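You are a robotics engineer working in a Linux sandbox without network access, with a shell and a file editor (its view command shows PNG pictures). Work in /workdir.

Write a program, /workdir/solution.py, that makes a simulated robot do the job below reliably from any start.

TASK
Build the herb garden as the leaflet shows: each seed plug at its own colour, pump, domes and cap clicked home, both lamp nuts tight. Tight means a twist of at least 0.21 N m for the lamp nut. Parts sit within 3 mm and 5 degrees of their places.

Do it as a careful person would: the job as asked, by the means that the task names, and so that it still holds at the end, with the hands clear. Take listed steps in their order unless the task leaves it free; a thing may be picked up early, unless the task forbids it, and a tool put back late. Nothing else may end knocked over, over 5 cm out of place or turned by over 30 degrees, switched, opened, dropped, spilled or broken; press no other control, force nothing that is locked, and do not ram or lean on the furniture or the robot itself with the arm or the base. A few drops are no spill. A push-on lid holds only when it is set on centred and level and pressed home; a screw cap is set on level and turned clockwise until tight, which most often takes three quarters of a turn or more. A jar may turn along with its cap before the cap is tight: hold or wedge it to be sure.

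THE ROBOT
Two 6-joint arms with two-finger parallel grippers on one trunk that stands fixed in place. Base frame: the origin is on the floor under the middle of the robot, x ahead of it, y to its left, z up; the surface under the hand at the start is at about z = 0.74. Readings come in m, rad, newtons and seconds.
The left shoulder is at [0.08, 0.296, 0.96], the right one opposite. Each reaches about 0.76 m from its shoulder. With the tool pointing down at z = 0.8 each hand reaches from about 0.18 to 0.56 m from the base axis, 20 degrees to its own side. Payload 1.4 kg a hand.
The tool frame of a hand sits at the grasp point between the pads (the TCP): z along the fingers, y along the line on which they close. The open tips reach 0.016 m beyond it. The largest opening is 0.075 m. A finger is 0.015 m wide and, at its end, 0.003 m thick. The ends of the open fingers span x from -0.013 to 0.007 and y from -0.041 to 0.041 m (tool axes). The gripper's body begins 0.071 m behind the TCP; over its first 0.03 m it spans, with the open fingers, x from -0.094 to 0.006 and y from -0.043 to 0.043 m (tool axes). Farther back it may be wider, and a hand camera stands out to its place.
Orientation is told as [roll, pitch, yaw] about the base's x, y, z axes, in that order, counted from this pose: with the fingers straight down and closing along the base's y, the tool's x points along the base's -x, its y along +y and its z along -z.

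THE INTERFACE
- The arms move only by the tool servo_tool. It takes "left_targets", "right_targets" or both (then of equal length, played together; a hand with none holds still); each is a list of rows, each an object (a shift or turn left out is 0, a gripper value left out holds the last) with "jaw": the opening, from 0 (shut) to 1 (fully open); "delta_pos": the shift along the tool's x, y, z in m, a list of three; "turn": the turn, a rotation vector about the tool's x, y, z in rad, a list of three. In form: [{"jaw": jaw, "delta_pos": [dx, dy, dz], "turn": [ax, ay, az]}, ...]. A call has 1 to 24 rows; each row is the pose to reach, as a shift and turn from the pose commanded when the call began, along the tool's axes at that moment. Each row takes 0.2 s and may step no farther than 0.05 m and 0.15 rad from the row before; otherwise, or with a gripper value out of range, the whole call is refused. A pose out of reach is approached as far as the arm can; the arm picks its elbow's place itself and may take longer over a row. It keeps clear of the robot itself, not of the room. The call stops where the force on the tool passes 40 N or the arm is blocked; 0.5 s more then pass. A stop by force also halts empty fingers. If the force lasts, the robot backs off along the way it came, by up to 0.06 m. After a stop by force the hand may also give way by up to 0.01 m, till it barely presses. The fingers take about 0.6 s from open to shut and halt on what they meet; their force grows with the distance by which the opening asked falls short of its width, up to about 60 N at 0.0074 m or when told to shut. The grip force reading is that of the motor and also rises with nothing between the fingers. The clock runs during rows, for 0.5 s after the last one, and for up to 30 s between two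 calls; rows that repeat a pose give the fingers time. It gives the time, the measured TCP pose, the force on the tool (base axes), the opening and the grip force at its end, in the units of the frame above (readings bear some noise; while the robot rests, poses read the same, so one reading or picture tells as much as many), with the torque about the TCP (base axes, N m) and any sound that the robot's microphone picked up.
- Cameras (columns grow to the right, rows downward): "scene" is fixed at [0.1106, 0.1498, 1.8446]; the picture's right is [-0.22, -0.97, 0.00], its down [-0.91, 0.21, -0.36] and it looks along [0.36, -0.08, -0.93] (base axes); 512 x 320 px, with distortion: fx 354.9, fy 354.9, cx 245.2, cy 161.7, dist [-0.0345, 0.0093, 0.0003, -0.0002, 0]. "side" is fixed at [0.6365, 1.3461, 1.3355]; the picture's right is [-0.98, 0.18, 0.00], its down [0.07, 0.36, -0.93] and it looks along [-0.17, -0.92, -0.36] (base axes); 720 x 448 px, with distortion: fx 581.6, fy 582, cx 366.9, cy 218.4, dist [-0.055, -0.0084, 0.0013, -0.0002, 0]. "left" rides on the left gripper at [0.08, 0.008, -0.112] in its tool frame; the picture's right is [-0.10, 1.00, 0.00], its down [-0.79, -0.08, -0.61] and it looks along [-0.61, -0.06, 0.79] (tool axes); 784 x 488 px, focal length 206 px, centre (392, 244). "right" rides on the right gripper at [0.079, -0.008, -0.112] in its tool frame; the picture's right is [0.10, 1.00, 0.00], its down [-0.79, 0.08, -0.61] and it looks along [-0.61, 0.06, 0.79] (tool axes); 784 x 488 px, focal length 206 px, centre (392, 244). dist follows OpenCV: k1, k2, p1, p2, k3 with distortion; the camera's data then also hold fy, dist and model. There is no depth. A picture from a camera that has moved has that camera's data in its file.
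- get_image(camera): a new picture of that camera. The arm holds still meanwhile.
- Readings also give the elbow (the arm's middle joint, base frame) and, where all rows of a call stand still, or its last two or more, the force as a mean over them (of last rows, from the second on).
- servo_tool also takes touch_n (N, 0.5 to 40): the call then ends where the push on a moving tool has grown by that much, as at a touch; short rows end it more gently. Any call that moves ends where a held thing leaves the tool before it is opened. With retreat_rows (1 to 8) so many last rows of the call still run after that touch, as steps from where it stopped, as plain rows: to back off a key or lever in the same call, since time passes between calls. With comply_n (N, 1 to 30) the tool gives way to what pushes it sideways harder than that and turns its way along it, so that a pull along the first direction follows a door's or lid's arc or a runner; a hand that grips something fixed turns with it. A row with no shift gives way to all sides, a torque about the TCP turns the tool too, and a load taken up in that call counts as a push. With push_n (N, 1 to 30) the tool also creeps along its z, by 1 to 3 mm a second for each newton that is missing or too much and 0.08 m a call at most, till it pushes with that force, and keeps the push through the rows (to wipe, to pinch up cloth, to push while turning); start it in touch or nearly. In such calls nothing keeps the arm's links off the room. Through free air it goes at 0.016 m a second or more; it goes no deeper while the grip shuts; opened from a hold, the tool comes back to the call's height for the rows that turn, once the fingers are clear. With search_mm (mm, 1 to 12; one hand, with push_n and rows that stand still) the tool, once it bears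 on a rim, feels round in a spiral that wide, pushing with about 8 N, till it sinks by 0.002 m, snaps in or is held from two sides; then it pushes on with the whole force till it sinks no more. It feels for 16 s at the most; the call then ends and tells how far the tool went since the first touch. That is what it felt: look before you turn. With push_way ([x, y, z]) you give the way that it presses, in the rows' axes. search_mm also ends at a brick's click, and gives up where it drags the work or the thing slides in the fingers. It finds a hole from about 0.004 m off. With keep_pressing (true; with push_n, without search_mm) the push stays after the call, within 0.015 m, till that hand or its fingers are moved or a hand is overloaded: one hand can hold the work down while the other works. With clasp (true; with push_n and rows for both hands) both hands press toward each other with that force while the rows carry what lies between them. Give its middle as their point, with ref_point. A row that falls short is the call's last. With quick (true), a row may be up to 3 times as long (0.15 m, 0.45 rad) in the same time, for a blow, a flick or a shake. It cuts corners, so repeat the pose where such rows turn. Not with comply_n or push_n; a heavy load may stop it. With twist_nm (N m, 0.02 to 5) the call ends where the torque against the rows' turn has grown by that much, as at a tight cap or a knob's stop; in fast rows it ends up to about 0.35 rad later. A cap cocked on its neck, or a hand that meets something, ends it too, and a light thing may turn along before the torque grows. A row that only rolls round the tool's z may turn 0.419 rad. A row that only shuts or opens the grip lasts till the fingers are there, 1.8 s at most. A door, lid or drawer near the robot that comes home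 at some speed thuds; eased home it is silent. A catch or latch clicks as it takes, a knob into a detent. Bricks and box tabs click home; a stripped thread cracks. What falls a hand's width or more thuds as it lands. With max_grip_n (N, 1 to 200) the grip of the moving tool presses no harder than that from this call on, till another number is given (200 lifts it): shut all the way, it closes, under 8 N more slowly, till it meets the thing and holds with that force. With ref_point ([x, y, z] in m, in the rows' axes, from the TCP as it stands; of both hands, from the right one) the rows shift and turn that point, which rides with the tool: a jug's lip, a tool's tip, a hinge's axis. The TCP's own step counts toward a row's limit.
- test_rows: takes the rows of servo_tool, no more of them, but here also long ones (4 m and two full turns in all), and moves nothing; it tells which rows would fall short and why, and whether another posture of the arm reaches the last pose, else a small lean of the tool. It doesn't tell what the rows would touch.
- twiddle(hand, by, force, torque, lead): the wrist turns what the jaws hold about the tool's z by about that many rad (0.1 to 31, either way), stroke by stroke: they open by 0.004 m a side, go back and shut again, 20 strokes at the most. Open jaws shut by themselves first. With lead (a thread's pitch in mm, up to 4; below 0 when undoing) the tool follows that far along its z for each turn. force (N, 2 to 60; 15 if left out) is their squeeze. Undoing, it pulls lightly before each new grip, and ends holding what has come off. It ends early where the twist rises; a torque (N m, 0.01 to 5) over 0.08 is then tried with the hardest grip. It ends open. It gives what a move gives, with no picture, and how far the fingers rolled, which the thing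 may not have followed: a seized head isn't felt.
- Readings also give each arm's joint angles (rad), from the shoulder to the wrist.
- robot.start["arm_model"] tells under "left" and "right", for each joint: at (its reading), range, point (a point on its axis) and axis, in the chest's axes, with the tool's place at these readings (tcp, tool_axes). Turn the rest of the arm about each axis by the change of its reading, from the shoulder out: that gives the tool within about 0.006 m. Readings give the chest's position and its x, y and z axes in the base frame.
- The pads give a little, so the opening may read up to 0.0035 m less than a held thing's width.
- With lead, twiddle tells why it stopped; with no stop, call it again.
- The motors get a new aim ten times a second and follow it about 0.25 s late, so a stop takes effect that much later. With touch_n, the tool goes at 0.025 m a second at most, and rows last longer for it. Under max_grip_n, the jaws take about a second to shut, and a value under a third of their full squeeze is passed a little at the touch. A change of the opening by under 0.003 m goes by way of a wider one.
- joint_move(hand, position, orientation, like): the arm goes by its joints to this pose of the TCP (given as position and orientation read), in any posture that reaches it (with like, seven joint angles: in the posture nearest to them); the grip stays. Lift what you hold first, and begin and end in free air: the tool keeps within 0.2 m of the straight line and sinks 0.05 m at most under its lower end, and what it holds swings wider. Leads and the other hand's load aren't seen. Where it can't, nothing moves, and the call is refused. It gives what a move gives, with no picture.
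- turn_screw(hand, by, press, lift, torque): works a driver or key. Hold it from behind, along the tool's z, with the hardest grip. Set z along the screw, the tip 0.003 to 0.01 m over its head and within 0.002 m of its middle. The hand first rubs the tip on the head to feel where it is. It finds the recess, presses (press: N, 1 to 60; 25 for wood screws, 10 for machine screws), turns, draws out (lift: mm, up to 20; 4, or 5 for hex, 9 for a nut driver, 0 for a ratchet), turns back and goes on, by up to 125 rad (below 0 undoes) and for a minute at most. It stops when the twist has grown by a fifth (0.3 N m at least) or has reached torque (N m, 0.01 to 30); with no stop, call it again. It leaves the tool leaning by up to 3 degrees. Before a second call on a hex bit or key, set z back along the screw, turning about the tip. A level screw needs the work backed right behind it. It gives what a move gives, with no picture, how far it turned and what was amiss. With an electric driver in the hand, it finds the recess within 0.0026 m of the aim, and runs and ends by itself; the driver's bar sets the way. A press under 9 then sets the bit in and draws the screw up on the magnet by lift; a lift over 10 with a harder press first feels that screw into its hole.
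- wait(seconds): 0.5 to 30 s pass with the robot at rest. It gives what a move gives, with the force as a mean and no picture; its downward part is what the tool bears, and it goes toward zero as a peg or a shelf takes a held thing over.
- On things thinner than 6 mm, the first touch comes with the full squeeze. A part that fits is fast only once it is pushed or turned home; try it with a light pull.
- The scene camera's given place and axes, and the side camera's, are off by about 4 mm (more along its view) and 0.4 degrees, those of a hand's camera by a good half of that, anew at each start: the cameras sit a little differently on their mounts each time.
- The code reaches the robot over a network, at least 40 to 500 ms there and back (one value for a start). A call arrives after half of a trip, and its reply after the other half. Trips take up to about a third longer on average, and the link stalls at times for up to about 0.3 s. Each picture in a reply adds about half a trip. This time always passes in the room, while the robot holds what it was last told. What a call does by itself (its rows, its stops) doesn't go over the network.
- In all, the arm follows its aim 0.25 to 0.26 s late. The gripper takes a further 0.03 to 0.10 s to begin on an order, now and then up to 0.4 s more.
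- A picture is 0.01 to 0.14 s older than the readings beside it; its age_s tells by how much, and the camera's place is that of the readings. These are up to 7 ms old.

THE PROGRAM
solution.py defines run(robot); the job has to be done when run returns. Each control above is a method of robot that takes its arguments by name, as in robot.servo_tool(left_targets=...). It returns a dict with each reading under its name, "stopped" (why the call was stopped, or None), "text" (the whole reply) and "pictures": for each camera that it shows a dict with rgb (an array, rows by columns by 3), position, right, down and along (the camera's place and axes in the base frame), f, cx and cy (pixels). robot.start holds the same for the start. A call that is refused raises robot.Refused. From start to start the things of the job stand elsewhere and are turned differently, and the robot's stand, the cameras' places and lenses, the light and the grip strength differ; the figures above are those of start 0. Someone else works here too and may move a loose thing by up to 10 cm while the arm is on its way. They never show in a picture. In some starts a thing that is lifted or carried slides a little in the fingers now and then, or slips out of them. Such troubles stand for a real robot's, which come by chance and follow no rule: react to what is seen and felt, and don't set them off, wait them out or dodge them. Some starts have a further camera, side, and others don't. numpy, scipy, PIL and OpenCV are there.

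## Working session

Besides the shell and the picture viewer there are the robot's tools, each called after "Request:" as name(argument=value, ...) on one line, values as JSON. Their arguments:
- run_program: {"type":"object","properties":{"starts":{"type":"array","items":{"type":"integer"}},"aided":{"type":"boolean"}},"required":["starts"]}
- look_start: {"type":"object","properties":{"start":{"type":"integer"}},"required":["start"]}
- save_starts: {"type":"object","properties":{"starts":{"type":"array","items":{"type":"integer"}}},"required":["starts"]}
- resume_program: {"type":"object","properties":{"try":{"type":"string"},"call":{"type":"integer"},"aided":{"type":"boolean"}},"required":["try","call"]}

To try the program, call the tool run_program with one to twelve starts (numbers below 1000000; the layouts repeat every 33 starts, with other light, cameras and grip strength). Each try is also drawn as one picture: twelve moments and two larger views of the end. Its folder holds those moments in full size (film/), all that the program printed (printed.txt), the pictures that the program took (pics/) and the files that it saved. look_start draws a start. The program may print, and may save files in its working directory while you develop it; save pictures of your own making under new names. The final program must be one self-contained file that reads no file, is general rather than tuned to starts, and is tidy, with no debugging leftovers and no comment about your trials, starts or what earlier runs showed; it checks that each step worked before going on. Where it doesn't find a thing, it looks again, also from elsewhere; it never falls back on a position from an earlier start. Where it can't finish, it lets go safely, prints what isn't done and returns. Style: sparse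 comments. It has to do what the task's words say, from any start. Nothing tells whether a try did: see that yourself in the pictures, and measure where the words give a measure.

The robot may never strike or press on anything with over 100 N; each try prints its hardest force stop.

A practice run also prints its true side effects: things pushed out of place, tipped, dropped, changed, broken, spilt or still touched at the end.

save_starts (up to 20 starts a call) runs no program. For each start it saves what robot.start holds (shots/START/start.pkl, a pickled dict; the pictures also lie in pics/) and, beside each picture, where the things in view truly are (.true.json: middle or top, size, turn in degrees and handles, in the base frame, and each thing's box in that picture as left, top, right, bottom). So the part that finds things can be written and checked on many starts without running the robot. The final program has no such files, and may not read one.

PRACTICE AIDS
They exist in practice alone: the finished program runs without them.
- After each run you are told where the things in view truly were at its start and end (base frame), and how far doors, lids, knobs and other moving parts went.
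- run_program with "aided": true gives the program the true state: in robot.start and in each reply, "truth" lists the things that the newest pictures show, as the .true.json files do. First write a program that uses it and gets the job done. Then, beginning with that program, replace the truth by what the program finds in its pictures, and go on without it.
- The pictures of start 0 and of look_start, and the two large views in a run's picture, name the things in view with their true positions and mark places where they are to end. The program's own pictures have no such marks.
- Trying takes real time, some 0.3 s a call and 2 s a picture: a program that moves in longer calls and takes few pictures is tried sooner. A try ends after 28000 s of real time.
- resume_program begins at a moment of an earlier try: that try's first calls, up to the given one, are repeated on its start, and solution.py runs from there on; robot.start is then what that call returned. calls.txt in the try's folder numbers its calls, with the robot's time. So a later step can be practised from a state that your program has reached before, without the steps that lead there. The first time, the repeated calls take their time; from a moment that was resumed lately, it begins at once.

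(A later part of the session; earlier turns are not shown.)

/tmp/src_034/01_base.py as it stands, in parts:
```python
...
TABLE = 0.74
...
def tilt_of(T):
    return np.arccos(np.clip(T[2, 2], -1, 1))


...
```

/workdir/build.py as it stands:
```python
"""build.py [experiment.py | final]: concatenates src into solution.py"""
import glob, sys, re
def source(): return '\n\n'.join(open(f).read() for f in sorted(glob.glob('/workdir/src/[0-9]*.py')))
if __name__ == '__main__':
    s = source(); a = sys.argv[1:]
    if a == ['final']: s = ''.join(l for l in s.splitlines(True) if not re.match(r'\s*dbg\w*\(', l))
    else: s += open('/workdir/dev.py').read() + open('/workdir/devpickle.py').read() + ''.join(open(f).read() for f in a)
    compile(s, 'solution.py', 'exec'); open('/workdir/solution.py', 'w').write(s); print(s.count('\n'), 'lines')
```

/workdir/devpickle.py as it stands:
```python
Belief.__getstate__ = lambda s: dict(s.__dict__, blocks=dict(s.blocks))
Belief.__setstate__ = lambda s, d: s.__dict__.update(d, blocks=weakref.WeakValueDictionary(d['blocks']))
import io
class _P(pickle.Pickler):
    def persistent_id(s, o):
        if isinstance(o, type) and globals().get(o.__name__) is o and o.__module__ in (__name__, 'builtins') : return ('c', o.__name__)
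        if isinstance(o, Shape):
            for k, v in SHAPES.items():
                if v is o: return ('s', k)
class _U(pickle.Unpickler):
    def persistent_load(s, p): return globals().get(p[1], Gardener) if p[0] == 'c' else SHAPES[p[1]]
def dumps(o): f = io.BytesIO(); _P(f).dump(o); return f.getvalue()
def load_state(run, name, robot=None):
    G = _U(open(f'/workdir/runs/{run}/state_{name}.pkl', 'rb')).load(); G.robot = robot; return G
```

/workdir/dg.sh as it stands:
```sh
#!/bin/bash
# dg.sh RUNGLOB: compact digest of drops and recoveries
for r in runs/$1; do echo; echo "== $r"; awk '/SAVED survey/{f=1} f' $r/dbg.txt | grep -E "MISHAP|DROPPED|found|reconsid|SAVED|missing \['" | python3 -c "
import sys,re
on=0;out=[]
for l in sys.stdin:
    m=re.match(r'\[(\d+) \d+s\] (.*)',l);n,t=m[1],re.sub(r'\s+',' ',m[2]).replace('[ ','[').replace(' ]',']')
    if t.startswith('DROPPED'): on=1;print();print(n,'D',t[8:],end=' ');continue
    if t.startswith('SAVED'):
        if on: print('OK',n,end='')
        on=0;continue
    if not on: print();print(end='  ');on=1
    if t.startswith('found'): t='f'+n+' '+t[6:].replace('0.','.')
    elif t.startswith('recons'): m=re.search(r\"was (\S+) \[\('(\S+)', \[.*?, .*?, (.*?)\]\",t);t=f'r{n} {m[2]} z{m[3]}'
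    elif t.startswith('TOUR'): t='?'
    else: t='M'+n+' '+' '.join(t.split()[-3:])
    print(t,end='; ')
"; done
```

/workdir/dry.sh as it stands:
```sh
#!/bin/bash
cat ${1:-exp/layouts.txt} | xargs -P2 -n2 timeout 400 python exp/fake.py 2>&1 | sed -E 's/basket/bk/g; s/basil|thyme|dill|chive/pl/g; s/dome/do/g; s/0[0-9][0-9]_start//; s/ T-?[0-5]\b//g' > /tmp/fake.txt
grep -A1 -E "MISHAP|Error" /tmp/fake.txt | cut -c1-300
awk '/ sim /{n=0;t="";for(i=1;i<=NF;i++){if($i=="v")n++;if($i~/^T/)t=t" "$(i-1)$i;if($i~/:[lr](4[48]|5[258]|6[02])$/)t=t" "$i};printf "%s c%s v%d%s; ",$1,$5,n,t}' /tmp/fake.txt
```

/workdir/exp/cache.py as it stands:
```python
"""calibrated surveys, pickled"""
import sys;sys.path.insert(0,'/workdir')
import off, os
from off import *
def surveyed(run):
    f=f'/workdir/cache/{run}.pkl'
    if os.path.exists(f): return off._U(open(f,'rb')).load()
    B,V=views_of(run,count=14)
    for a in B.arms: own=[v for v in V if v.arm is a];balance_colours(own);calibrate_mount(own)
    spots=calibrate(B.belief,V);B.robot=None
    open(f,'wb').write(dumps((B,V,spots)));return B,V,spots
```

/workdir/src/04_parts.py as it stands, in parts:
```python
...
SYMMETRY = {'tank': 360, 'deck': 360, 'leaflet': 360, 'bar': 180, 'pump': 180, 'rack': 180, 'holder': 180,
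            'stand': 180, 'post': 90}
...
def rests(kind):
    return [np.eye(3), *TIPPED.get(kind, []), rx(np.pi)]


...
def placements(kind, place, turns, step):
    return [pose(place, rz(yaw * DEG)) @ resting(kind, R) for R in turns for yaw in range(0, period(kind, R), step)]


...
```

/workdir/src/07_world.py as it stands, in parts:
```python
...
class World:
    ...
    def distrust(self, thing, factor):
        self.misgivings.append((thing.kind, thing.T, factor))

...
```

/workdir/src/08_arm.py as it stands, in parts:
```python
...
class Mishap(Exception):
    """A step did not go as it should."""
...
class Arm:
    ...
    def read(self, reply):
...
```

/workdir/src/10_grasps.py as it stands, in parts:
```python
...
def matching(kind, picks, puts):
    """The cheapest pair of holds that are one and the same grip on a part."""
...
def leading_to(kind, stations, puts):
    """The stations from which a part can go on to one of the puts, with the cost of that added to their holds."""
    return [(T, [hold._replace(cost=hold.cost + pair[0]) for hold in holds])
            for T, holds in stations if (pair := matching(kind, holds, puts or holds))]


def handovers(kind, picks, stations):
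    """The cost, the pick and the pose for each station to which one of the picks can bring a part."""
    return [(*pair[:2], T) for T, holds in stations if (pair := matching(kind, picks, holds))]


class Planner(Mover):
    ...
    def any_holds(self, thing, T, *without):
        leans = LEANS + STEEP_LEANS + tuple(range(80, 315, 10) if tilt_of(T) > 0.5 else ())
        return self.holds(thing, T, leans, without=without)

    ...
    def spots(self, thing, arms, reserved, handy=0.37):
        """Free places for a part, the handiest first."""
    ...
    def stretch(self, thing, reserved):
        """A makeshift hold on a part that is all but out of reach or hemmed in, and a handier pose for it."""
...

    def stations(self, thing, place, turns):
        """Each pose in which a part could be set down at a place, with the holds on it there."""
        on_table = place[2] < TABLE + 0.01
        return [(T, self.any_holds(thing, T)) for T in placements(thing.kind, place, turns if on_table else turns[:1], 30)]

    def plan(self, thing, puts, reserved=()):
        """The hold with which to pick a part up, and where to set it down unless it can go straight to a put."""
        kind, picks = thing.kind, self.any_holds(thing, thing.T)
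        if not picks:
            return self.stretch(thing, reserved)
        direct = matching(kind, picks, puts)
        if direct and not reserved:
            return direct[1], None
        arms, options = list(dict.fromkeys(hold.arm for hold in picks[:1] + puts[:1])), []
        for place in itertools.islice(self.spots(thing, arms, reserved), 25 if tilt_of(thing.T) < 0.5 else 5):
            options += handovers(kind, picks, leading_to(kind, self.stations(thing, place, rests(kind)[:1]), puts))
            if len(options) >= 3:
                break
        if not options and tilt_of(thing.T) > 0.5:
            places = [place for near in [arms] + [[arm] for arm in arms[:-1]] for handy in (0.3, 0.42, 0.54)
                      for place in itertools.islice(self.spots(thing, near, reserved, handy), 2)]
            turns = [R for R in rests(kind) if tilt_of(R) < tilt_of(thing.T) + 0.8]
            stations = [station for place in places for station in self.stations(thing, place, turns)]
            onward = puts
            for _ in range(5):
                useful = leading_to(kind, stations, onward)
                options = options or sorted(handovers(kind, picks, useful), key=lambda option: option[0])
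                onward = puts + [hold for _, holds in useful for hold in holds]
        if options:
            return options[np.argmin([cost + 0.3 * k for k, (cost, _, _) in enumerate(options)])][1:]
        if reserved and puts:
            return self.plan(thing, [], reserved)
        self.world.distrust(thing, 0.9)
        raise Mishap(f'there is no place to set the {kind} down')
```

View /workdir/v/b.png

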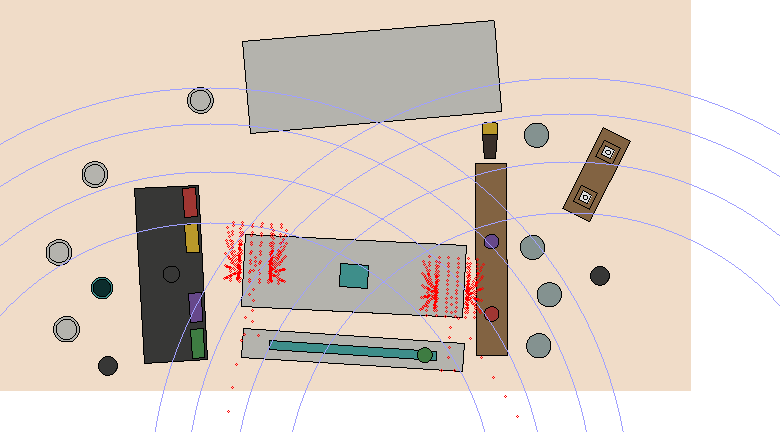

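```bash
cd /workdir && cat > t_.py <<'E'
s=open('src/10_grasps.py').read()
i=s.index("    def stations(self, thing")
s=s[:i]+'''    def stations(self, thing, place, turns):
        """Each pose in which a part could be set down at a place, with the holds on it there."""
        return [(T, self.any_holds(thing, T)) for T in placements(thing.kind, place, turns, 30)]

    def turning_stations(self, thing, arms, reserved):
        """Stations near and far for righting a part; one that can roll is not laid on the bar."""
        turns = [R for R in rests(thing.kind) if tilt_of(R) < tilt_of(thing.T) + 0.8]
        for near, handy in itertools.product(dict.fromkeys((arms, arms[:1])), (0.3, 0.42, 0.54)):
            places = (place for place in self.spots(thing, near, reserved, handy)
                      if thing.kind in SYMMETRY or place[2] < TABLE + 0.01)
            for place in itertools.islice(places, 2):
                yield from self.stations(thing, place, turns)

    def plan(self, thing, puts, reserved=()):
        """The hold with which to pick a part up, and where to set it down unless it can go straight to a put."""
        kind, picks = thing.kind, self.any_holds(thing, thing.T)
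        if not picks:
            return self.stretch(thing, reserved)
        direct = matching(kind, picks, puts)
        if direct and not reserved:
            return direct[1], None
        arms, stations, options = tuple(dict.fromkeys(hold.arm for hold in picks[:1] + puts[:1])), [], []
        tipped, onward = tilt_of(thing.T) > 0.5, puts
        for place in itertools.islice(self.spots(thing, arms, reserved), 5 if tipped else 25):
            stations += self.stations(thing, place, [np.eye(3)])
            options = handovers(kind, picks, leading_to(kind, stations, puts))
            if len(options) >= 3:
                break
        if tipped and not options:
            stations += self.turning_stations(thing, arms, reserved)
            for _ in range(5):
                useful = leading_to(kind, stations, onward)
                options = options or sorted(handovers(kind, picks, useful), key=lambda option: option[0])
                onward = puts + [hold for _, holds in useful for hold in holds]
        if options:
            return options[np.argmin([cost + 0.3 * k for k, (cost, _, _) in enumerate(options)])][1:]
        if reserved and puts:
            return self.plan(thing, [], reserved)
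        self.world.distrust(thing, 0.9)
        raise Mishap(f'there is no place to set the {kind} down')
'''
open('src/10_grasps.py','w').write(s)
E
python t_.py; python build.py; seq 0 11 | timeout 570 xargs -P2 -n1 timeout 300 python exp/fuzz2.py pump,basket,dill,dome,cap > /tmp/fuzz2.txt 2>&1; cut -d'|' -f1 /tmp/fuzz2.txt | cut -d' ' -f2- | sort | uniq -c; grep FAIL /tmp/fuzz2.txt | grep -v "where it is" | cut -c1-120; awk '{print $NF}' /tmp/fuzz2.txt | sort -n | tail -3
```

```text
2808 lines
     15 basket  180 FAIL there is no place to set the basket down 
     25 basket  76 ok 
     17 cap  180 ok 
     15 cap  90 ok 
      1 dill  180 FAIL the dill cannot be gripped where it is 
     20 dill  180 FAIL there is no place to set the dill down 
      3 dill  86 FAIL the dill cannot be gripped where it is 
     16 dill  86 ok 
      1 dome  180 FAIL there is no place to set the dome down 
     15 dome  180 ok 
      2 dome  90 FAIL the dome cannot be gripped where it is 
     17 dome  90 ok 
      2 pump  0 ok 
      1 pump  90 FAIL the pump cannot be gripped where it is 
     10 pump in 0 ok 
      5 pump in 90 FAIL the pump cannot be gripped where it is 
     22 pump in 90 ok 
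0.1 basket  180 FAIL there is no place to set the basket down | 0 [0.52 0.31] gap 30 cpu 3
1.3 basket  180 FAIL there is no place to set the basket down | 0 [0.35 0.17] gap 21 cpu 5
2.0 basket  180 FAIL there is no place to set the basket down | 1 [0.61 0.24] gap 30 cpu 4
2.1 basket  180 FAIL there is no place to set the basket down | 0 [0.58 0.26] gap 30 cpu 3
2.2 basket  180 FAIL there is no place to set the basket down | 1 [0.62 0.27] gap 30 cpu 4
2.0 dill  180 FAIL there is no place to set the dill down | 1 [ 0.58 -0.06] gap 30 cpu 4
2.1 dill  180 FAIL there is no place to set the dill down | 0 [ 0.6  -0.27] gap 29 cpu 4
2.2 dill  180 FAIL there is no place to set the dill down | 0 [ 0.57 -0.04] gap 30 cpu 4
3.0 basket  180 FAIL there is no place to set the basket down | 0 [0.4  0.24] gap 30 cpu 9
3.1 basket  180 FAIL there is no place to set the basket down | 0 [0.47 0.25] gap 30 cpu 8
3.0 dill  180 FAIL there is no place to set the dill down | 1 [ 0.5  -0.06] gap 8 cpu 9
3.2 dill  180 FAIL there is no place to set the dill down | 0 [ 0.52 -0.  ] gap 30 cpu 4
3.3 dill  180 FAIL there is no place to set the dill down | 0 [ 0.49 -0.41] gap 21 cpu 8
3.1 dome  180 FAIL there is no place to set the dome down | 0 [ 0.42 -0.21] gap 7 cpu 4
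4.1 basket  180 FAIL there is no place to set the basket down | 0 [0.58 0.27] gap 30 cpu 3
4.1 dill  180 FAIL there is no place to set the dill down | 0 [ 0.55 -0.14] gap 30 cpu 4
5.2 basket  180 FAIL there is no place to set the basket down | 0 [0.41 0.23] gap 11 cpu 4
4.2 dill  180 FAIL there is no place to set the dill down | 0 [ 0.42 -0.21] gap 19 cpu 4
5.3 basket  180 FAIL there is no place to set the basket down | 0 [0.47 0.32] gap 30 cpu 3
5.1 dill  180 FAIL there is no place to set the dill down | 1 [ 0.68 -0.24] gap 30 cpu 4
5.2 dill  180 FAIL there is no place to set the dill down | 0 [ 0.5  -0.16] gap 7 cpu 4
5.3 dill  180 FAIL there is no place to set the dill down | 1 [ 0.61 -0.17] gap 26 cpu 4
6.2 basket  180 FAIL there is no place to set the basket down | 0 [0.48 0.3 ] gap 30 cpu 4
6.0 dill  180 FAIL there is no place to set the dill down | 0 [ 0.54 -0.16] gap 28 cpu 4
6.1 dill  180 FAIL there is no place to set the dill down | 0 [ 0.55 -0.15] gap 30 cpu 4
6.3 dill  180 FAIL there is no place to set the dill down | 0 [ 0.5  -0.09] gap 16 cpu 4
7.2 basket  180 FAIL there is no place to set the basket down | 0 [0.5  0.21] gap 12 cpu 3
7.3 basket  180 FAIL there is no place to set the basket down | 0 [0.52 0.12] gap 16 cpu 4
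7.2 dill  180 FAIL there is no place to set the dill down | 1 [0.51 0.03] gap 9 cpu 10
7.3 dill  180 FAIL there is no place to set the dill down | 0 [ 0.53 -0.15] gap 30 cpu 4
9.2 basket  180 FAIL there is no place to set the basket down | 0 [0.37 0.26] gap 30 cpu 4
8.0 dill  180 FAIL there is no place to set the dill down | 0 [ 0.52 -0.05] gap 30 cpu 7
9.3 basket  180 FAIL there is no place to set the basket down | 0 [0.4  0.23] gap 29 cpu 4
9.1 dill  180 FAIL there is no place to set the dill down | 1 [ 0.66 -0.19] gap 30 cpu 4
9.2 dill  180 FAIL there is no place to set the dill down | 0 [ 0.53 -0.15] gap 24 cpu 4
9.3 dill  180 FAIL there is no place to set the dill down | 0 [ 0.57 -0.14] gap 30 cpu 4
17
19
21
```

```bash
cd /workdir; ./dry.sh; echo; cat exp/layouts.txt | xargs -P2 -n6 timeout 280 python exp/det.py > /tmp/det2.txt 2>&1; diff <(sort /tmp/det1.txt) <(sort /tmp/det2.txt) | head -8 | cut -c1-250; wc -l /tmp/det2.txt
```

```text
10 c19 v8; 4 c17 v6; 0 c24 v10; 1 c20 v8; 21 c21 v7; 3 c22 v10; 8 c25 v9 pl:r70T-8 T-8T-12; 35 c17 v9; 71 c18 v6 deck:l10T-6; 72 c14 v8; 106 c18 v9 nut:l20T-6; 108 c13 v7 do:r20T-7; 110 c15 v6; 111 c15 v7 nut:r10T-7; 112 c19 v9; 113 c17 v9; 114 c20 v9; 115 c18 v7; 116 c20 v10 do:r40T-8; 117 c17 v8 vT-6; 118 c14 v6; 119 c15 v7; 121 c16 v9; 122 c16 v8 do:r10T-6; 123 c18 v10 do:r10T-9; 124 c14 v9; 125 c17 v9; 126 c19 v10 nut:l20T-6 T-6T-17; 127 c16 v8 do:r20T-8; 128 c13 v6 vT-6; 129 c15 v6; 130 c18 v7 deck:l10T-6; 131 c12 v8; 178 c18 v9; 
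3,12c3,12
< 10 L10 t9 miss | weak NOPIN! rack.72 0.51,-0.23 | dz -0.2 bar[3, -6, 0]
< 106 L7 t10 miss | weak rack.88 0.51,-0.24 | dz -0.2
< 108 L9 t10 miss | weak rack.72 baske.34 0.40,-0.17 | dz -0.2
< 110 L11 t8 miss | weak rack.81 0.44,-0.33 | dz -0.1
< 111 L12 t8 miss | weak rack.92 0.40,-0.33 | dz -0.1
< 112 L13 t11 miss | weak rack.87 dill.35 0.46,-0.27 | dz -0.1
< 113 L14 t10 miss | weak rack.65 0.48,-0.26 | dz -0.3 bar[3, -9, 0]
34 /tmp/det2.txt
```

```bash
cd /workdir && diff <(sort /tmp/det1.txt | sed -E 's/ t[0-9]+ / /') <(sort /tmp/det2.txt| sed -E 's/ t[0-9]+ / /') | head -8 | cut -c1-250; python build.py
```

```text
8c8
< 112 L13 miss | weak rack.87 dill.35 0.46,-0.27 | dz -0.1
---
> 112 L13 miss | weak rack.87 dill.36 0.46,-0.27 | dz -0.1
16c16
< 121 L22 miss | weak rack.86 0.45,-0.32 | dz -0.2
---
> 121 L22 miss | weak rack.86 0.45,-0.32 | dz -0.1
2808 lines
```

Request:
run_program(starts=[351,357,362,363,364,365,366,367,368,369,370,371])

```text
start 351: the program ran to its end; ended at 1324 s after 826 calls; force stops 0; side effects: none; picture: runs/047_start351/film.png
truly, at the start (base frame, m): garden tank middle [0.538, -0.018, 0.775], turned -100.0 degrees; pod deck middle [0.436, 0.262, 0.751], turned 0.0 degrees; pod basket middle [0.293, 0.404, 0.764], turned -65.0 degrees; basil seed plug middle [0.303, -0.333, 0.77], turned 102.0 degrees; pod basket middle [0.568, 0.461, 0.764], turned 97.0 degrees; thyme seed plug middle [0.633, -0.319, 0.77], turned 98.0 degrees; pod basket middle [0.451, 0.432, 0.764], turned 58.0 degrees; dill seed plug middle [0.6, -0.207, 0.752], turned -145.0 degrees; pod basket middle [0.638, 0.274, 0.764], turned 111.0 degrees; chive seed plug middle [0.315, -0.284, 0.776], turned 32.0 degrees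; lamp bar middle [0.315, -0.028, 0.748], turned -90.0 degrees; lamp post middle [0.415, -0.484, 0.835], turned -82.0 degrees; lamp post middle [0.498, -0.472, 0.835], turned -82.0 degrees; water pump middle [0.405, 0.167, 0.758], turned -113.0 degrees; pod dome middle [0.314, -0.46, 0.758], turned -158.0 degrees; pod dome middle [0.364, -0.392, 0.758], turned -52.0 degrees
truly, at the end (base frame, m): garden tank middle [0.441, 0.001, 0.775], turned -89.0 degrees; pod deck middle [0.44, 0.0, 0.813], turned -89.0 degrees; pod basket middle [0.441, -0.058, 0.795], turned -172.0 degrees; basil seed plug middle [0.436, 0.118, 0.805], turned -159.0 degrees; pod basket middle [0.442, -0.118, 0.795], turned 42.0 degrees; thyme seed plug middle [0.438, 0.058, 0.805], turned 146.0 degrees; pod basket middle [0.439, 0.058, 0.795], turned 19.0 degrees; dill seed plug middle [0.442, -0.057, 0.805], turned -140.0 degrees; pod basket middle [0.437, 0.119, 0.795], turned 84.0 degrees; chive seed plug middle [0.441, -0.118, 0.805], turned 41.0 degrees; lamp bar middle [0.441, 0.0, 0.938], turned -89.0 degrees; lamp post middle [0.444, -0.165, 0.867], turned -92.0 degrees; lamp post middle [0.438, 0.167, 0.867], turned -1.0 degrees; water pump middle [0.441, 0.001, 0.766], turned -89.0 degrees; pod dome middle [0.442, -0.118, 0.829], turned -28.0 degrees; pod dome middle [0.439, 0.058, 0.829], turned 8.0 degrees

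start 357: the program ran to its end; ended at 1564 s after 932 calls; force stops 0; side effects: none; picture: runs/047_start357/film.png
truly, at the start (base frame, m): garden tank middle [0.635, -0.079, 0.775], turned 86.0 degrees; pod deck middle [0.546, 0.243, 0.751], turned 3.0 degrees; pod basket middle [0.388, 0.375, 0.764], turned -113.0 degrees; basil seed plug middle [0.427, -0.171, 0.77], turned -63.0 degrees; pod basket middle [0.465, 0.124, 0.764], turned 1.0 degrees; thyme seed plug middle [0.53, -0.325, 0.776], turned -90.0 degrees; pod basket middle [0.313, 0.376, 0.764], turned 105.0 degrees; dill seed plug middle [0.649, -0.323, 0.776], turned 73.0 degrees; pod basket middle [0.526, 0.415, 0.764], turned 25.0 degrees; chive seed plug middle [0.41, -0.222, 0.77], turned -35.0 degrees; lamp bar middle [0.34, -0.099, 0.748], turned -90.0 degrees; lamp post middle [0.503, -0.509, 0.835], turned -83.0 degrees; lamp post middle [0.587, -0.499, 0.835], turned -83.0 degrees; water pump middle [0.456, 0.028, 0.758], turned -126.0 degrees; pod dome middle [0.422, -0.463, 0.758], turned 88.0 degrees; pod dome middle [0.375, -0.393, 0.758], turned -179.0 degrees
truly, at the end (base frame, m): garden tank middle [0.463, -0.014, 0.775], turned 91.0 degrees; pod deck middle [0.462, -0.015, 0.813], turned 91.0 degrees; pod basket middle [0.462, -0.072, 0.795], turned -173.0 degrees; basil seed plug middle [0.462, -0.131, 0.805], turned -63.0 degrees; pod basket middle [0.463, -0.132, 0.795], turned -27.0 degrees; thyme seed plug middle [0.461, -0.073, 0.805], turned -50.0 degrees; pod basket middle [0.46, 0.044, 0.795], turned 82.0 degrees; dill seed plug middle [0.46, 0.043, 0.805], turned 106.0 degrees; pod basket middle [0.459, 0.102, 0.795], turned -6.0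 degrees; chive seed plug middle [0.458, 0.102, 0.805], turned -32.0 degrees; lamp bar middle [0.463, -0.014, 0.938], turned -90.0 degrees; lamp post middle [0.465, -0.181, 0.868], turned -91.0 degrees; lamp post middle [0.46, 0.152, 0.868], turned -1.0 degrees; water pump middle [0.463, -0.014, 0.766], turned -89.0 degrees; pod dome middle [0.459, 0.102, 0.829], turned -146.0 degrees; pod dome middle [0.463, -0.132, 0.829], turned -139.0 degrees

start 362: the program ran to its end; ended at 1321 s after 803 calls; force stops 0; side effects: none; picture: runs/047_start362/film.png
truly, at the start (base frame, m): garden tank middle [0.518, 0.057, 0.775], turned -90.0 degrees; pod deck middle [0.447, 0.382, 0.751], turned -4.0 degrees; pod basket middle [0.313, 0.525, 0.764], turned 71.0 degrees; basil seed plug middle [0.373, -0.165, 0.77], turned -133.0 degrees; pod basket middle [0.431, 0.526, 0.764], turned 174.0 degrees; thyme seed plug middle [0.646, -0.071, 0.77], turned 93.0 degrees; pod basket middle [0.636, 0.196, 0.764], turned 107.0 degrees; dill seed plug middle [0.592, -0.23, 0.776], turned 164.0 degrees; pod basket middle [0.641, 0.406, 0.764], turned -144.0 degrees; chive seed plug middle [0.307, -0.226, 0.776], turned 66.0 degrees; lamp bar middle [0.293, 0.013, 0.748], turned -93.0 degrees; lamp post middle [0.407, -0.398, 0.835], turned -108.0 degrees; lamp post middle [0.487, -0.424, 0.835], turned -108.0 degrees; water pump middle [0.386, 0.197, 0.758], turned -78.0 degrees; pod dome middle [0.311, -0.301, 0.758], turned -79.0 degrees; pod dome middle [0.4, -0.3, 0.758], turned -122.0 degrees
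truly, at the end (base frame, m): garden tank middle [0.424, -0.004, 0.775], turned -90.0 degrees; pod deck middle [0.423, -0.003, 0.813], turned -90.0 degrees; pod basket middle [0.423, -0.121, 0.795], turned -35.0 degrees; basil seed plug middle [0.423, 0.116, 0.805], turned -85.0 degrees; pod basket middle [0.423, -0.062, 0.795], turned 91.0 degrees; thyme seed plug middle [0.424, 0.055, 0.805], turned 123.0 degrees; pod basket middle [0.422, 0.116, 0.795], turned 84.0 degrees; dill seed plug middle [0.422, -0.062, 0.805], turned -164.0 degrees; pod basket middle [0.424, 0.055, 0.795], turned 169.0 degrees; chive seed plug middle [0.423, -0.121, 0.805], turned 66.0 degrees; lamp bar middle [0.423, -0.004, 0.938], turned -90.0 degrees; lamp post middle [0.423, 0.162, 0.868], turned -3.0 degrees; lamp post middle [0.425, -0.17, 0.867], turned -92.0 degrees; water pump middle [0.424, -0.004, 0.766], turned -90.0 degrees; pod dome middle [0.423, -0.062, 0.829], turned -18.0 degrees; pod dome middle [0.422, 0.116, 0.829], turned -42.0 degrees

start 363: the program ran to its end; ended at 1640 s after 861 calls; force stops 0; side effects: none; picture: runs/047_start363/film.png
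truly, at the start (base frame, m): garden tank middle [0.56, 0.069, 0.775], turned -77.0 degrees; pod deck middle [0.441, 0.367, 0.751], turned 3.0 degrees; pod basket middle [0.605, 0.493, 0.764], turned 143.0 degrees; basil seed plug middle [0.423, -0.075, 0.77], turned 12.0 degrees; pod basket middle [0.477, 0.553, 0.764], turned 85.0 degrees; thyme seed plug middle [0.496, -0.166, 0.776], turned -90.0 degrees; pod basket middle [0.729, 0.317, 0.764], turned -17.0 degrees; dill seed plug middle [0.664, -0.163, 0.751], turned 77.0 degrees; pod basket middle [0.349, 0.539, 0.764], turned 40.0 degrees; chive seed plug middle [0.376, -0.166, 0.776], turned -90.0 degrees; lamp bar middle [0.316, 0.064, 0.748], turned -94.0 degrees; lamp post middle [0.571, -0.321, 0.835], turned -117.0 degrees; lamp post middle [0.646, -0.359, 0.835], turned -117.0 degrees; water pump middle [0.391, 0.247, 0.758], turned 167.0 degrees; pod dome middle [0.324, -0.245, 0.758], turned 64.0 degrees; pod dome middle [0.408, -0.262, 0.758], turned -93.0 degrees
truly, at the end (base frame, m): garden tank middle [0.441, 0.055, 0.775], turned -94.0 degrees; pod deck middle [0.44, 0.054, 0.813], turned -94.0 degrees; pod basket middle [0.444, 0.112, 0.795], turned 103.0 degrees; basil seed plug middle [0.447, 0.172, 0.805], turned 62.0 degrees; pod basket middle [0.431, -0.063, 0.795], turned 16.0 degrees; thyme seed plug middle [0.443, 0.111, 0.805], turned -53.0 degrees; pod basket middle [0.447, 0.172, 0.795], turned -55.0 degrees; dill seed plug middle [0.436, -0.003, 0.805], turned 52.0 degrees; pod basket middle [0.435, -0.004, 0.795], turned -46.0 degrees; chive seed plug middle [0.43, -0.064, 0.805], turned -73.0 degrees; lamp bar middle [0.441, 0.056, 0.938], turned -94.0 degrees; lamp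 post middle [0.452, 0.22, 0.868], turned -7.0 degrees; lamp post middle [0.429, -0.111, 0.868], turned -96.0 degrees; water pump middle [0.441, 0.055, 0.766], turned -94.0 degrees; pod dome middle [0.435, -0.004, 0.829], turned 80.0 degrees; pod dome middle [0.444, 0.112, 0.829], turned -36.0 degrees

start 364: the program ran to its end; ended at 1378 s after 815 calls; force stops 0; side effects: none; picture: runs/047_start364/film.png
truly, at the start (base frame, m): garden tank middle [0.589, -0.003, 0.775], turned 97.0 degrees; pod deck middle [0.425, 0.261, 0.751], turned -2.0 degrees; pod basket middle [0.473, 0.514, 0.764], turned 170.0 degrees; basil seed plug middle [0.355, -0.067, 0.77], turned 102.0 degrees; pod basket middle [0.279, 0.4, 0.764], turned -152.0 degrees; thyme seed plug middle [0.506, -0.196, 0.751], turned 163.0 degrees; pod basket middle [0.673, 0.353, 0.764], turned -165.0 degrees; dill seed plug middle [0.538, -0.317, 0.77], turned -33.0 degrees; pod basket middle [0.454, 0.407, 0.764], turned 160.0 degrees; chive seed plug middle [0.343, -0.317, 0.77], turned 158.0 degrees; lamp bar middle [0.288, -0.035, 0.748], turned -89.0 degrees; lamp post middle [0.524, -0.485, 0.835], turned -82.0 degrees; lamp post middle [0.607, -0.473, 0.835], turned -82.0 degrees; water pump middle [0.369, 0.062, 0.758], turned 62.0 degrees; pod dome middle [0.364, -0.419, 0.758], turned 91.0 degrees; pod dome middle [0.449, -0.353, 0.758], turned -58.0 degrees
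truly, at the end (base frame, m): garden tank middle [0.419, -0.007, 0.775], turned 89.0 degrees; pod deck middle [0.418, -0.006, 0.813], turned 89.0 degrees; pod basket middle [0.418, 0.112, 0.795], turned 89.0 degrees; basil seed plug middle [0.415, -0.125, 0.805], turned 87.0 degrees; pod basket middle [0.416, -0.064, 0.795], turned 88.0 degrees; thyme seed plug middle [0.417, -0.064, 0.805], turned -6.0 degrees; pod basket middle [0.418, 0.051, 0.795], turned 169.0 degrees; dill seed plug middle [0.418, 0.05, 0.805], turned 11.0 degrees; pod basket middle [0.416, -0.125, 0.795], turned 99.0 degrees; chive seed plug middle [0.418, 0.111, 0.805], turned -152.0 degrees; lamp bar middle [0.417, -0.007, 0.938], turned -91.0 degrees; lamp post middle [0.417, -0.173, 0.868], turned -93.0 degrees; lamp post middle [0.42, 0.159, 0.868], turned -3.0 degrees; water pump middle [0.419, -0.007, 0.766], turned 90.0 degrees; pod dome middle [0.418, 0.051, 0.829], turned 141.0 degrees; pod dome middle [0.416, -0.125, 0.829], turned -38.0 degrees

start 365: the program ran to its end; ended at 1242 s after 798 calls; force stops 0; side effects: none; picture: runs/047_start365/film.png
truly, at the start (base frame, m): garden tank middle [0.51, -0.02, 0.775], turned -90.0 degrees; pod deck middle [0.5, 0.261, 0.751], turned 6.0 degrees; pod basket middle [0.321, 0.374, 0.764], turned 76.0 degrees; basil seed plug middle [0.42, -0.275, 0.776], turned -90.0 degrees; pod basket middle [0.77, 0.352, 0.764], turned 36.0 degrees; thyme seed plug middle [0.464, -0.23, 0.77], turned 1.0 degrees; pod basket middle [0.64, 0.123, 0.764], turned -5.0 degrees; dill seed plug middle [0.658, -0.249, 0.77], turned 82.0 degrees; pod basket middle [0.431, 0.443, 0.764], turned -135.0 degrees; chive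 seed plug middle [0.365, -0.187, 0.77], turned 3.0 degrees; lamp bar middle [0.294, 0.002, 0.748], turned -89.0 degrees; lamp post middle [0.55, -0.481, 0.835], turned -84.0 degrees; lamp post middle [0.633, -0.471, 0.835], turned -84.0 degrees; water pump middle [0.388, 0.081, 0.758], turned -62.0 degrees; pod dome middle [0.356, -0.43, 0.758], turned 86.0 degrees; pod dome middle [0.396, -0.349, 0.758], turned -71.0 degrees
truly, at the end (base frame, m): garden tank middle [0.416, 0.0, 0.775], turned -91.0 degrees; pod deck middle [0.415, -0.001, 0.813], turned -91.0 degrees; pod basket middle [0.415, 0.057, 0.795], turned 24.0 degrees; basil seed plug middle [0.416, 0.118, 0.805], turned -52.0 degrees; pod basket middle [0.413, -0.119, 0.795], turned -43.0 degrees; thyme seed plug middle [0.414, 0.056, 0.805], turned 30.0 degrees; pod basket middle [0.416, 0.117, 0.795], turned -15.0 degrees; dill seed plug middle [0.413, -0.059, 0.805], turned 110.0 degrees; pod basket middle [0.414, -0.059, 0.795], turned 168.0 degrees; chive seed plug middle [0.412, -0.119, 0.805], turned 8.0 degrees; lamp bar middle [0.415, 0.0, 0.938], turned -91.0 degrees; lamp post middle [0.419, 0.167, 0.867], turned -3.0 degrees; lamp post middle [0.414, -0.166, 0.867], turned -93.0 degrees; water pump middle [0.416, 0.0, 0.766], turned -91.0 degrees; pod dome middle [0.413, -0.119, 0.829], turned 156.0 degrees; pod dome middle [0.416, 0.117, 0.829], turned 39.0 degrees

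start 366: the program ran to its end; ended at 1377 s after 824 calls; force stops 0; side effects: none; picture: runs/047_start366/film.png
truly, at the start (base frame, m): garden tank middle [0.576, 0.036, 0.775], turned -100.0 degrees; pod deck middle [0.499, 0.31, 0.751], turned -6.0 degrees; pod basket middle [0.721, 0.387, 0.764], turned 2.0 degrees; basil seed plug middle [0.359, -0.121, 0.77], turned 130.0 degrees; pod basket middle [0.381, 0.46, 0.764], turned 33.0 degrees; thyme seed plug middle [0.414, -0.136, 0.77], turned 68.0 degrees; pod basket middle [0.411, 0.53, 0.764], turned 11.0 degrees; dill seed plug middle [0.647, -0.217, 0.751], turned -104.0 degrees; pod basket middle [0.559, 0.473, 0.764], turned -166.0 degrees; chive seed plug middle [0.36, -0.225, 0.776], turned -90.0 degrees; lamp bar middle [0.295, 0.017, 0.748], turned -90.0 degrees; lamp post middle [0.458, -0.396, 0.835], turned -107.0 degrees; lamp post middle [0.539, -0.42, 0.835], turned -107.0 degrees; water pump middle [0.404, 0.189, 0.758], turned 23.0 degrees; pod dome middle [0.327, -0.336, 0.758], turned -11.0 degrees; pod dome middle [0.421, -0.303, 0.758], turned -83.0 degrees
truly, at the end (base frame, m): garden tank middle [0.423, 0.009, 0.775], turned -89.0 degrees; pod deck middle [0.422, 0.009, 0.813], turned -89.0 degrees; pod basket middle [0.422, -0.049, 0.795], turned -45.0 degrees; basil seed plug middle [0.42, 0.128, 0.805], turned -170.0 degrees; pod basket middle [0.419, 0.128, 0.795], turned -25.0 degrees; thyme seed plug middle [0.421, 0.068, 0.805], turned 118.0 degrees; pod basket middle [0.423, -0.108, 0.795], turned -65.0 degrees; dill seed plug middle [0.423, -0.049, 0.805], turned -132.0 degrees; pod basket middle [0.421, 0.068, 0.795], turned 148.0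 degrees; chive seed plug middle [0.422, -0.108, 0.805], turned -71.0 degrees; lamp bar middle [0.424, 0.01, 0.938], turned -89.0 degrees; lamp post middle [0.42, 0.175, 0.867], turned -2.0 degrees; lamp post middle [0.425, -0.157, 0.868], turned -92.0 degrees; water pump middle [0.423, 0.009, 0.766], turned 91.0 degrees; pod dome middle [0.422, -0.049, 0.829], turned 29.0 degrees; pod dome middle [0.421, 0.068, 0.829], turned -33.0 degrees

start 367: the program ran to its end; ended at 1295 s after 768 calls; force stops 0; side effects: none; picture: runs/047_start367/film.png
truly, at the start (base frame, m): garden tank middle [0.55, -0.076, 0.775], turned -97.0 degrees; pod deck middle [0.453, 0.197, 0.751], turned -177.0 degrees; pod basket middle [0.297, 0.434, 0.764], turned 41.0 degrees; basil seed plug middle [0.402, -0.341, 0.776], turned -89.0 degrees; pod basket middle [0.432, 0.299, 0.764], turned 73.0 degrees; thyme seed plug middle [0.462, -0.34, 0.776], turned -89.0 degrees; pod basket middle [0.435, 0.41, 0.764], turned 28.0 degrees; dill seed plug middle [0.671, -0.337, 0.77], turned 117.0 degrees; pod basket middle [0.751, 0.292, 0.764], turned -14.0 degrees; chive seed plug middle [0.342, -0.342, 0.776], turned -89.0 degrees; lamp bar middle [0.305, -0.095, 0.748], turned -90.0 degrees; lamp post middle [0.491, -0.514, 0.835], turned -84.0 degrees; lamp post middle [0.575, -0.504, 0.835], turned -84.0 degrees; water pump middle [0.403, 0.016, 0.758], turned -96.0 degrees; pod dome middle [0.339, -0.557, 0.758], turned 165.0 degrees; pod dome middle [0.409, -0.408, 0.758], turned -90.0 degrees
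truly, at the end (base frame, m): garden tank middle [0.433, -0.055, 0.775], turned -90.0 degrees; pod deck middle [0.432, -0.055, 0.813], turned -90.0 degrees; pod basket middle [0.431, -0.173, 0.795], turned -87.0 degrees; basil seed plug middle [0.43, 0.063, 0.805], turned -40.0 degrees; pod basket middle [0.431, 0.063, 0.795], turned 23.0 degrees; thyme seed plug middle [0.43, 0.003, 0.805], turned -51.0 degrees; pod basket middle [0.431, 0.003, 0.795], turned -13.0 degrees; dill seed plug middle [0.431, -0.114, 0.805], turned 147.0 degrees; pod basket middle [0.431, -0.113, 0.795], turned -62.0 degrees; chive seed plug middle [0.43, -0.173, 0.805], turned -68.0 degrees; lamp bar middle [0.432, -0.055, 0.938], turned -90.0 degrees; lamp post middle [0.432, 0.112, 0.868], turned -3.0 degrees; lamp post middle [0.433, -0.221, 0.868], turned -93.0 degrees; water pump middle [0.433, -0.055, 0.766], turned -90.0 degrees; pod dome middle [0.431, -0.173, 0.829], turned -95.0 degrees; pod dome middle [0.431, 0.063, 0.829], turned -19.0 degrees

start 368: the program ran to its end; ended at 1182 s after 769 calls; force stops 0; side effects: none; picture: runs/047_start368/film.png
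truly, at the start (base frame, m): garden tank middle [0.534, -0.011, 0.775], turned 98.0 degrees; pod deck middle [0.431, 0.26, 0.751], turned -5.0 degrees; pod basket middle [0.292, 0.38, 0.764], turned -65.0 degrees; basil seed plug middle [0.42, -0.275, 0.776], turned -90.0 degrees; pod basket middle [0.392, 0.436, 0.764], turned -78.0 degrees; thyme seed plug middle [0.546, -0.233, 0.77], turned -112.0 degrees; pod basket middle [0.32, 0.483, 0.764], turned -137.0 degrees; dill seed plug middle [0.704, -0.296, 0.77], turned 82.0 degrees; pod basket middle [0.615, 0.455, 0.764], turned -48.0 degrees; chive seed plug middle [0.36, -0.275, 0.776], turned -90.0 degrees; lamp bar middle [0.295, -0.022, 0.748], turned -93.0 degrees; lamp post middle [0.397, -0.472, 0.835], turned -107.0 degrees; lamp post middle [0.478, -0.496, 0.835], turned -107.0 degrees; water pump middle [0.377, 0.149, 0.758], turned -106.0 degrees; pod dome middle [0.322, -0.352, 0.758], turned -97.0 degrees; pod dome middle [0.389, -0.35, 0.758], turned -160.0 degrees
truly, at the end (base frame, m): garden tank middle [0.43, 0.0, 0.775], turned 90.0 degrees; pod deck middle [0.429, -0.001, 0.813], turned 90.0 degrees; pod basket middle [0.428, -0.12, 0.795], turned -174.0 degrees; basil seed plug middle [0.428, -0.12, 0.805], turned -71.0 degrees; pod basket middle [0.428, -0.059, 0.795], turned -143.0 degrees; thyme seed plug middle [0.427, -0.06, 0.805], turned -93.0 degrees; pod basket middle [0.429, 0.116, 0.795], turned 136.0 degrees; dill seed plug middle [0.429, 0.057, 0.805], turned 131.0 degrees; pod basket middle [0.429, 0.056, 0.795], turned -103.0 degrees; chive seed plug middle [0.428, 0.116, 0.805], turned -51.0 degrees; lamp bar middle [0.43, 0.0, 0.938], turned -91.0 degrees; lamp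 post middle [0.429, -0.166, 0.867], turned -93.0 degrees; lamp post middle [0.431, 0.166, 0.867], turned -3.0 degrees; water pump middle [0.43, 0.0, 0.766], turned -90.0 degrees; pod dome middle [0.429, 0.056, 0.829], turned -7.0 degrees; pod dome middle [0.428, -0.12, 0.829], turned -150.0 degrees

start 369: the program ran to its end; ended at 1237 s after 806 calls; force stops 0; side effects: none; picture: runs/047_start369/film.png
truly, at the start (base frame, m): garden tank middle [0.553, -0.022, 0.775], turned -89.0 degrees; pod deck middle [0.468, 0.262, 0.751], turned 2.0 degrees; pod basket middle [0.359, 0.44, 0.764], turned 8.0 degrees; basil seed plug middle [0.426, -0.168, 0.77], turned 76.0 degrees; pod basket middle [0.308, 0.361, 0.764], turned 81.0 degrees; thyme seed plug middle [0.644, -0.24, 0.77], turned -35.0 degrees; pod basket middle [0.45, 0.459, 0.764], turned -138.0 degrees; dill seed plug middle [0.589, -0.253, 0.776], turned 117.0 degrees; pod basket middle [0.528, 0.439, 0.764], turned 142.0 degrees; chive seed plug middle [0.354, -0.342, 0.77], turned 162.0 degrees; lamp bar middle [0.291, 0.0, 0.748], turned -87.0 degrees; lamp post middle [0.509, -0.492, 0.835], turned -61.0 degrees; lamp post middle [0.582, -0.451, 0.835], turned -61.0 degrees; water pump middle [0.452, 0.055, 0.758], turned 91.0 degrees; pod dome middle [0.302, -0.403, 0.758], turned 34.0 degrees; pod dome middle [0.426, -0.352, 0.758], turned -101.0 degrees
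truly, at the end (base frame, m): garden tank middle [0.424, -0.002, 0.775], turned -90.0 degrees; pod deck middle [0.423, -0.001, 0.813], turned -90.0 degrees; pod basket middle [0.423, 0.057, 0.795], turned -24.0 degrees; basil seed plug middle [0.423, 0.116, 0.805], turned 129.0 degrees; pod basket middle [0.423, 0.116, 0.795], turned 19.0 degrees; thyme seed plug middle [0.424, 0.056, 0.805], turned 15.0 degrees; pod basket middle [0.422, -0.119, 0.795], turned 157.0 degrees; dill seed plug middle [0.424, -0.06, 0.805], turned 147.0 degrees; pod basket middle [0.423, -0.06, 0.795], turned 82.0 degrees; chive seed plug middle [0.421, -0.118, 0.805], turned 174.0 degrees; lamp bar middle [0.424, -0.002, 0.938], turned -91.0 degrees; lamp post middle [0.424, -0.168, 0.867], turned -3.0 degrees; lamp post middle [0.425, 0.164, 0.867], turned 87.0 degrees; water pump middle [0.424, -0.002, 0.766], turned 90.0 degrees; pod dome middle [0.422, -0.119, 0.829], turned 134.0 degrees; pod dome middle [0.423, 0.057, 0.829], turned -41.0 degrees

start 370: the program ran to its end; ended at 1285 s after 848 calls; force stops 0; side effects: none; picture: runs/047_start370/film.png
truly, at the start (base frame, m): garden tank middle [0.592, 0.035, 0.775], turned -96.0 degrees; pod deck middle [0.643, 0.327, 0.751], turned -13.0 degrees; pod basket middle [0.44, 0.413, 0.764], turned -12.0 degrees; basil seed plug middle [0.448, -0.142, 0.77], turned 154.0 degrees; pod basket middle [0.382, 0.306, 0.764], turned 147.0 degrees; thyme seed plug middle [0.532, -0.237, 0.776], turned -90.0 degrees; pod basket middle [0.366, 0.48, 0.764], turned -68.0 degrees; dill seed plug middle [0.592, -0.236, 0.776], turned -90.0 degrees; pod basket middle [0.667, 0.498, 0.764], turned 59.0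 degrees; chive seed plug middle [0.318, -0.314, 0.77], turned -157.0 degrees; lamp bar middle [0.345, 0.042, 0.748], turned 92.0 degrees; lamp post middle [0.598, -0.388, 0.835], turned -117.0 degrees; lamp post middle [0.673, -0.426, 0.835], turned -117.0 degrees; water pump middle [0.418, 0.149, 0.758], turned -138.0 degrees; pod dome middle [0.386, -0.31, 0.758], turned 59.0 degrees; pod dome middle [0.459, -0.336, 0.758], turned -75.0 degrees
truly, at the end (base frame, m): garden tank middle [0.474, -0.005, 0.775], turned -90.0 degrees; pod deck middle [0.473, -0.005, 0.813], turned -90.0 degrees; pod basket middle [0.473, 0.053, 0.795], turned -60.0 degrees; basil seed plug middle [0.471, 0.114, 0.805], turned -176.0 degrees; pod basket middle [0.472, 0.113, 0.795], turned 95.0 degrees; thyme seed plug middle [0.472, 0.053, 0.805], turned -50.0 degrees; pod basket middle [0.473, -0.063, 0.795], turned -135.0 degrees; dill seed plug middle [0.474, -0.063, 0.805], turned -69.0 degrees; pod basket middle [0.473, -0.122, 0.795], turned -3.0 degrees; chive seed plug middle [0.474, -0.122, 0.805], turned -147.0 degrees; lamp bar middle [0.473, -0.004, 0.938], turned 90.0 degrees; lamp post middle [0.474, 0.161, 0.867], turned -3.0 degrees; lamp post middle [0.475, -0.171, 0.867], turned -93.0 degrees; water pump middle [0.474, -0.005, 0.766], turned -89.0 degrees; pod dome middle [0.473, 0.053, 0.829], turned 140.0 degrees; pod dome middle [0.473, -0.063, 0.829], turned -45.0 degrees

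start 371: the program ran to its end; ended at 1413 s after 774 calls; force stops 0; side effects: none; picture: runs/047_start371/film.png
truly, at the start (base frame, m): garden tank middle [0.534, 0.012, 0.775], turned -100.0 degrees; pod deck middle [0.381, 0.295, 0.751], turned -2.0 degrees; pod basket middle [0.279, 0.5, 0.764], turned -110.0 degrees; basil seed plug middle [0.375, -0.138, 0.77], turned 160.0 degrees; pod basket middle [0.471, 0.407, 0.764], turned 71.0 degrees; thyme seed plug middle [0.437, -0.224, 0.776], turned -90.0 degrees; pod basket middle [0.406, 0.428, 0.764], turned -82.0 degrees; dill seed plug middle [0.547, -0.247, 0.776], turned -60.0 degrees; pod basket middle [0.389, 0.497, 0.764], turned 50.0 degrees; chive seed plug middle [0.259, -0.281, 0.751], turned 0.0 degrees; lamp bar middle [0.241, 0.01, 0.748], turned -91.0 degrees; lamp post middle [0.352, -0.425, 0.835], turned -67.0 degrees; lamp post middle [0.43, -0.393, 0.835], turned -67.0 degrees; water pump middle [0.325, 0.158, 0.758], turned 43.0 degrees; pod dome middle [0.262, -0.332, 0.758], turned -112.0 degrees; pod dome middle [0.332, -0.306, 0.758], turned -100.0 degrees
truly, at the end (base frame, m): garden tank middle [0.416, 0.003, 0.775], turned -89.0 degrees; pod deck middle [0.415, 0.003, 0.813], turned -89.0 degrees; pod basket middle [0.416, -0.115, 0.795], turned 130.0 degrees; basil seed plug middle [0.412, 0.122, 0.805], turned 170.0 degrees; pod basket middle [0.413, 0.121, 0.795], turned 14.0 degrees; thyme seed plug middle [0.414, 0.059, 0.805], turned -59.0 degrees; pod basket middle [0.414, 0.06, 0.795], turned -128.0 degrees; dill seed plug middle [0.415, -0.056, 0.805], turned -39.0 degrees; pod basket middle [0.415, -0.055, 0.795], turned -13.0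 degrees; chive seed plug middle [0.416, -0.116, 0.805], turned 136.0 degrees; lamp bar middle [0.417, 0.003, 0.938], turned -89.0 degrees; lamp post middle [0.418, -0.163, 0.867], turned -2.0 degrees; lamp post middle [0.414, 0.169, 0.867], turned -2.0 degrees; water pump middle [0.416, 0.003, 0.766], turned -88.0 degrees; pod dome middle [0.415, -0.055, 0.829], turned 7.0 degrees; pod dome middle [0.414, 0.06, 0.829], turned -22.0 degrees
```

```bash
cd /workdir && mkdir -p bak/047 && cp -r src bak/047/ && ls bak && timeout 60 ./dg.sh "047_*" | head -120
```

```text
040
047

== runs/047_start351

  f163 basket [.396 .399 .74] .55 0; r170 0.61 z1.0; OK 185
== runs/047_start357

  M44 to be found; ?; ?; f110 tank [.636 -.088 .74] .68 1; OK 212
== runs/047_start362

  M71 it was seen; f95 nut [.385 .084 .741] .68 0; r102 0.75 z1.0; OK 129
== runs/047_start363

  M162 the way down; OK 194
  M296 its way down; M311 its way down; OK 327
== runs/047_start364

  M231 it should be; OK 244
  M274 its way down; OK 289
== runs/047_start365

== runs/047_start366

  M55 it was seen; f79 pump [.335 .235 .739] .64 0; r86 0.65 z1.0; OK 130
== runs/047_start367

  M98 move was stopped; f124 pump [.287 .021 .756] .52 1; r131 0.69 z1.0; OK 163
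== runs/047_start368

== runs/047_start369

== runs/047_start370

  M601 it was seen; f625 nut [.402 .212 .739] .67 0; r634 0.58 z1.0; OK 656
== runs/047_start371
```

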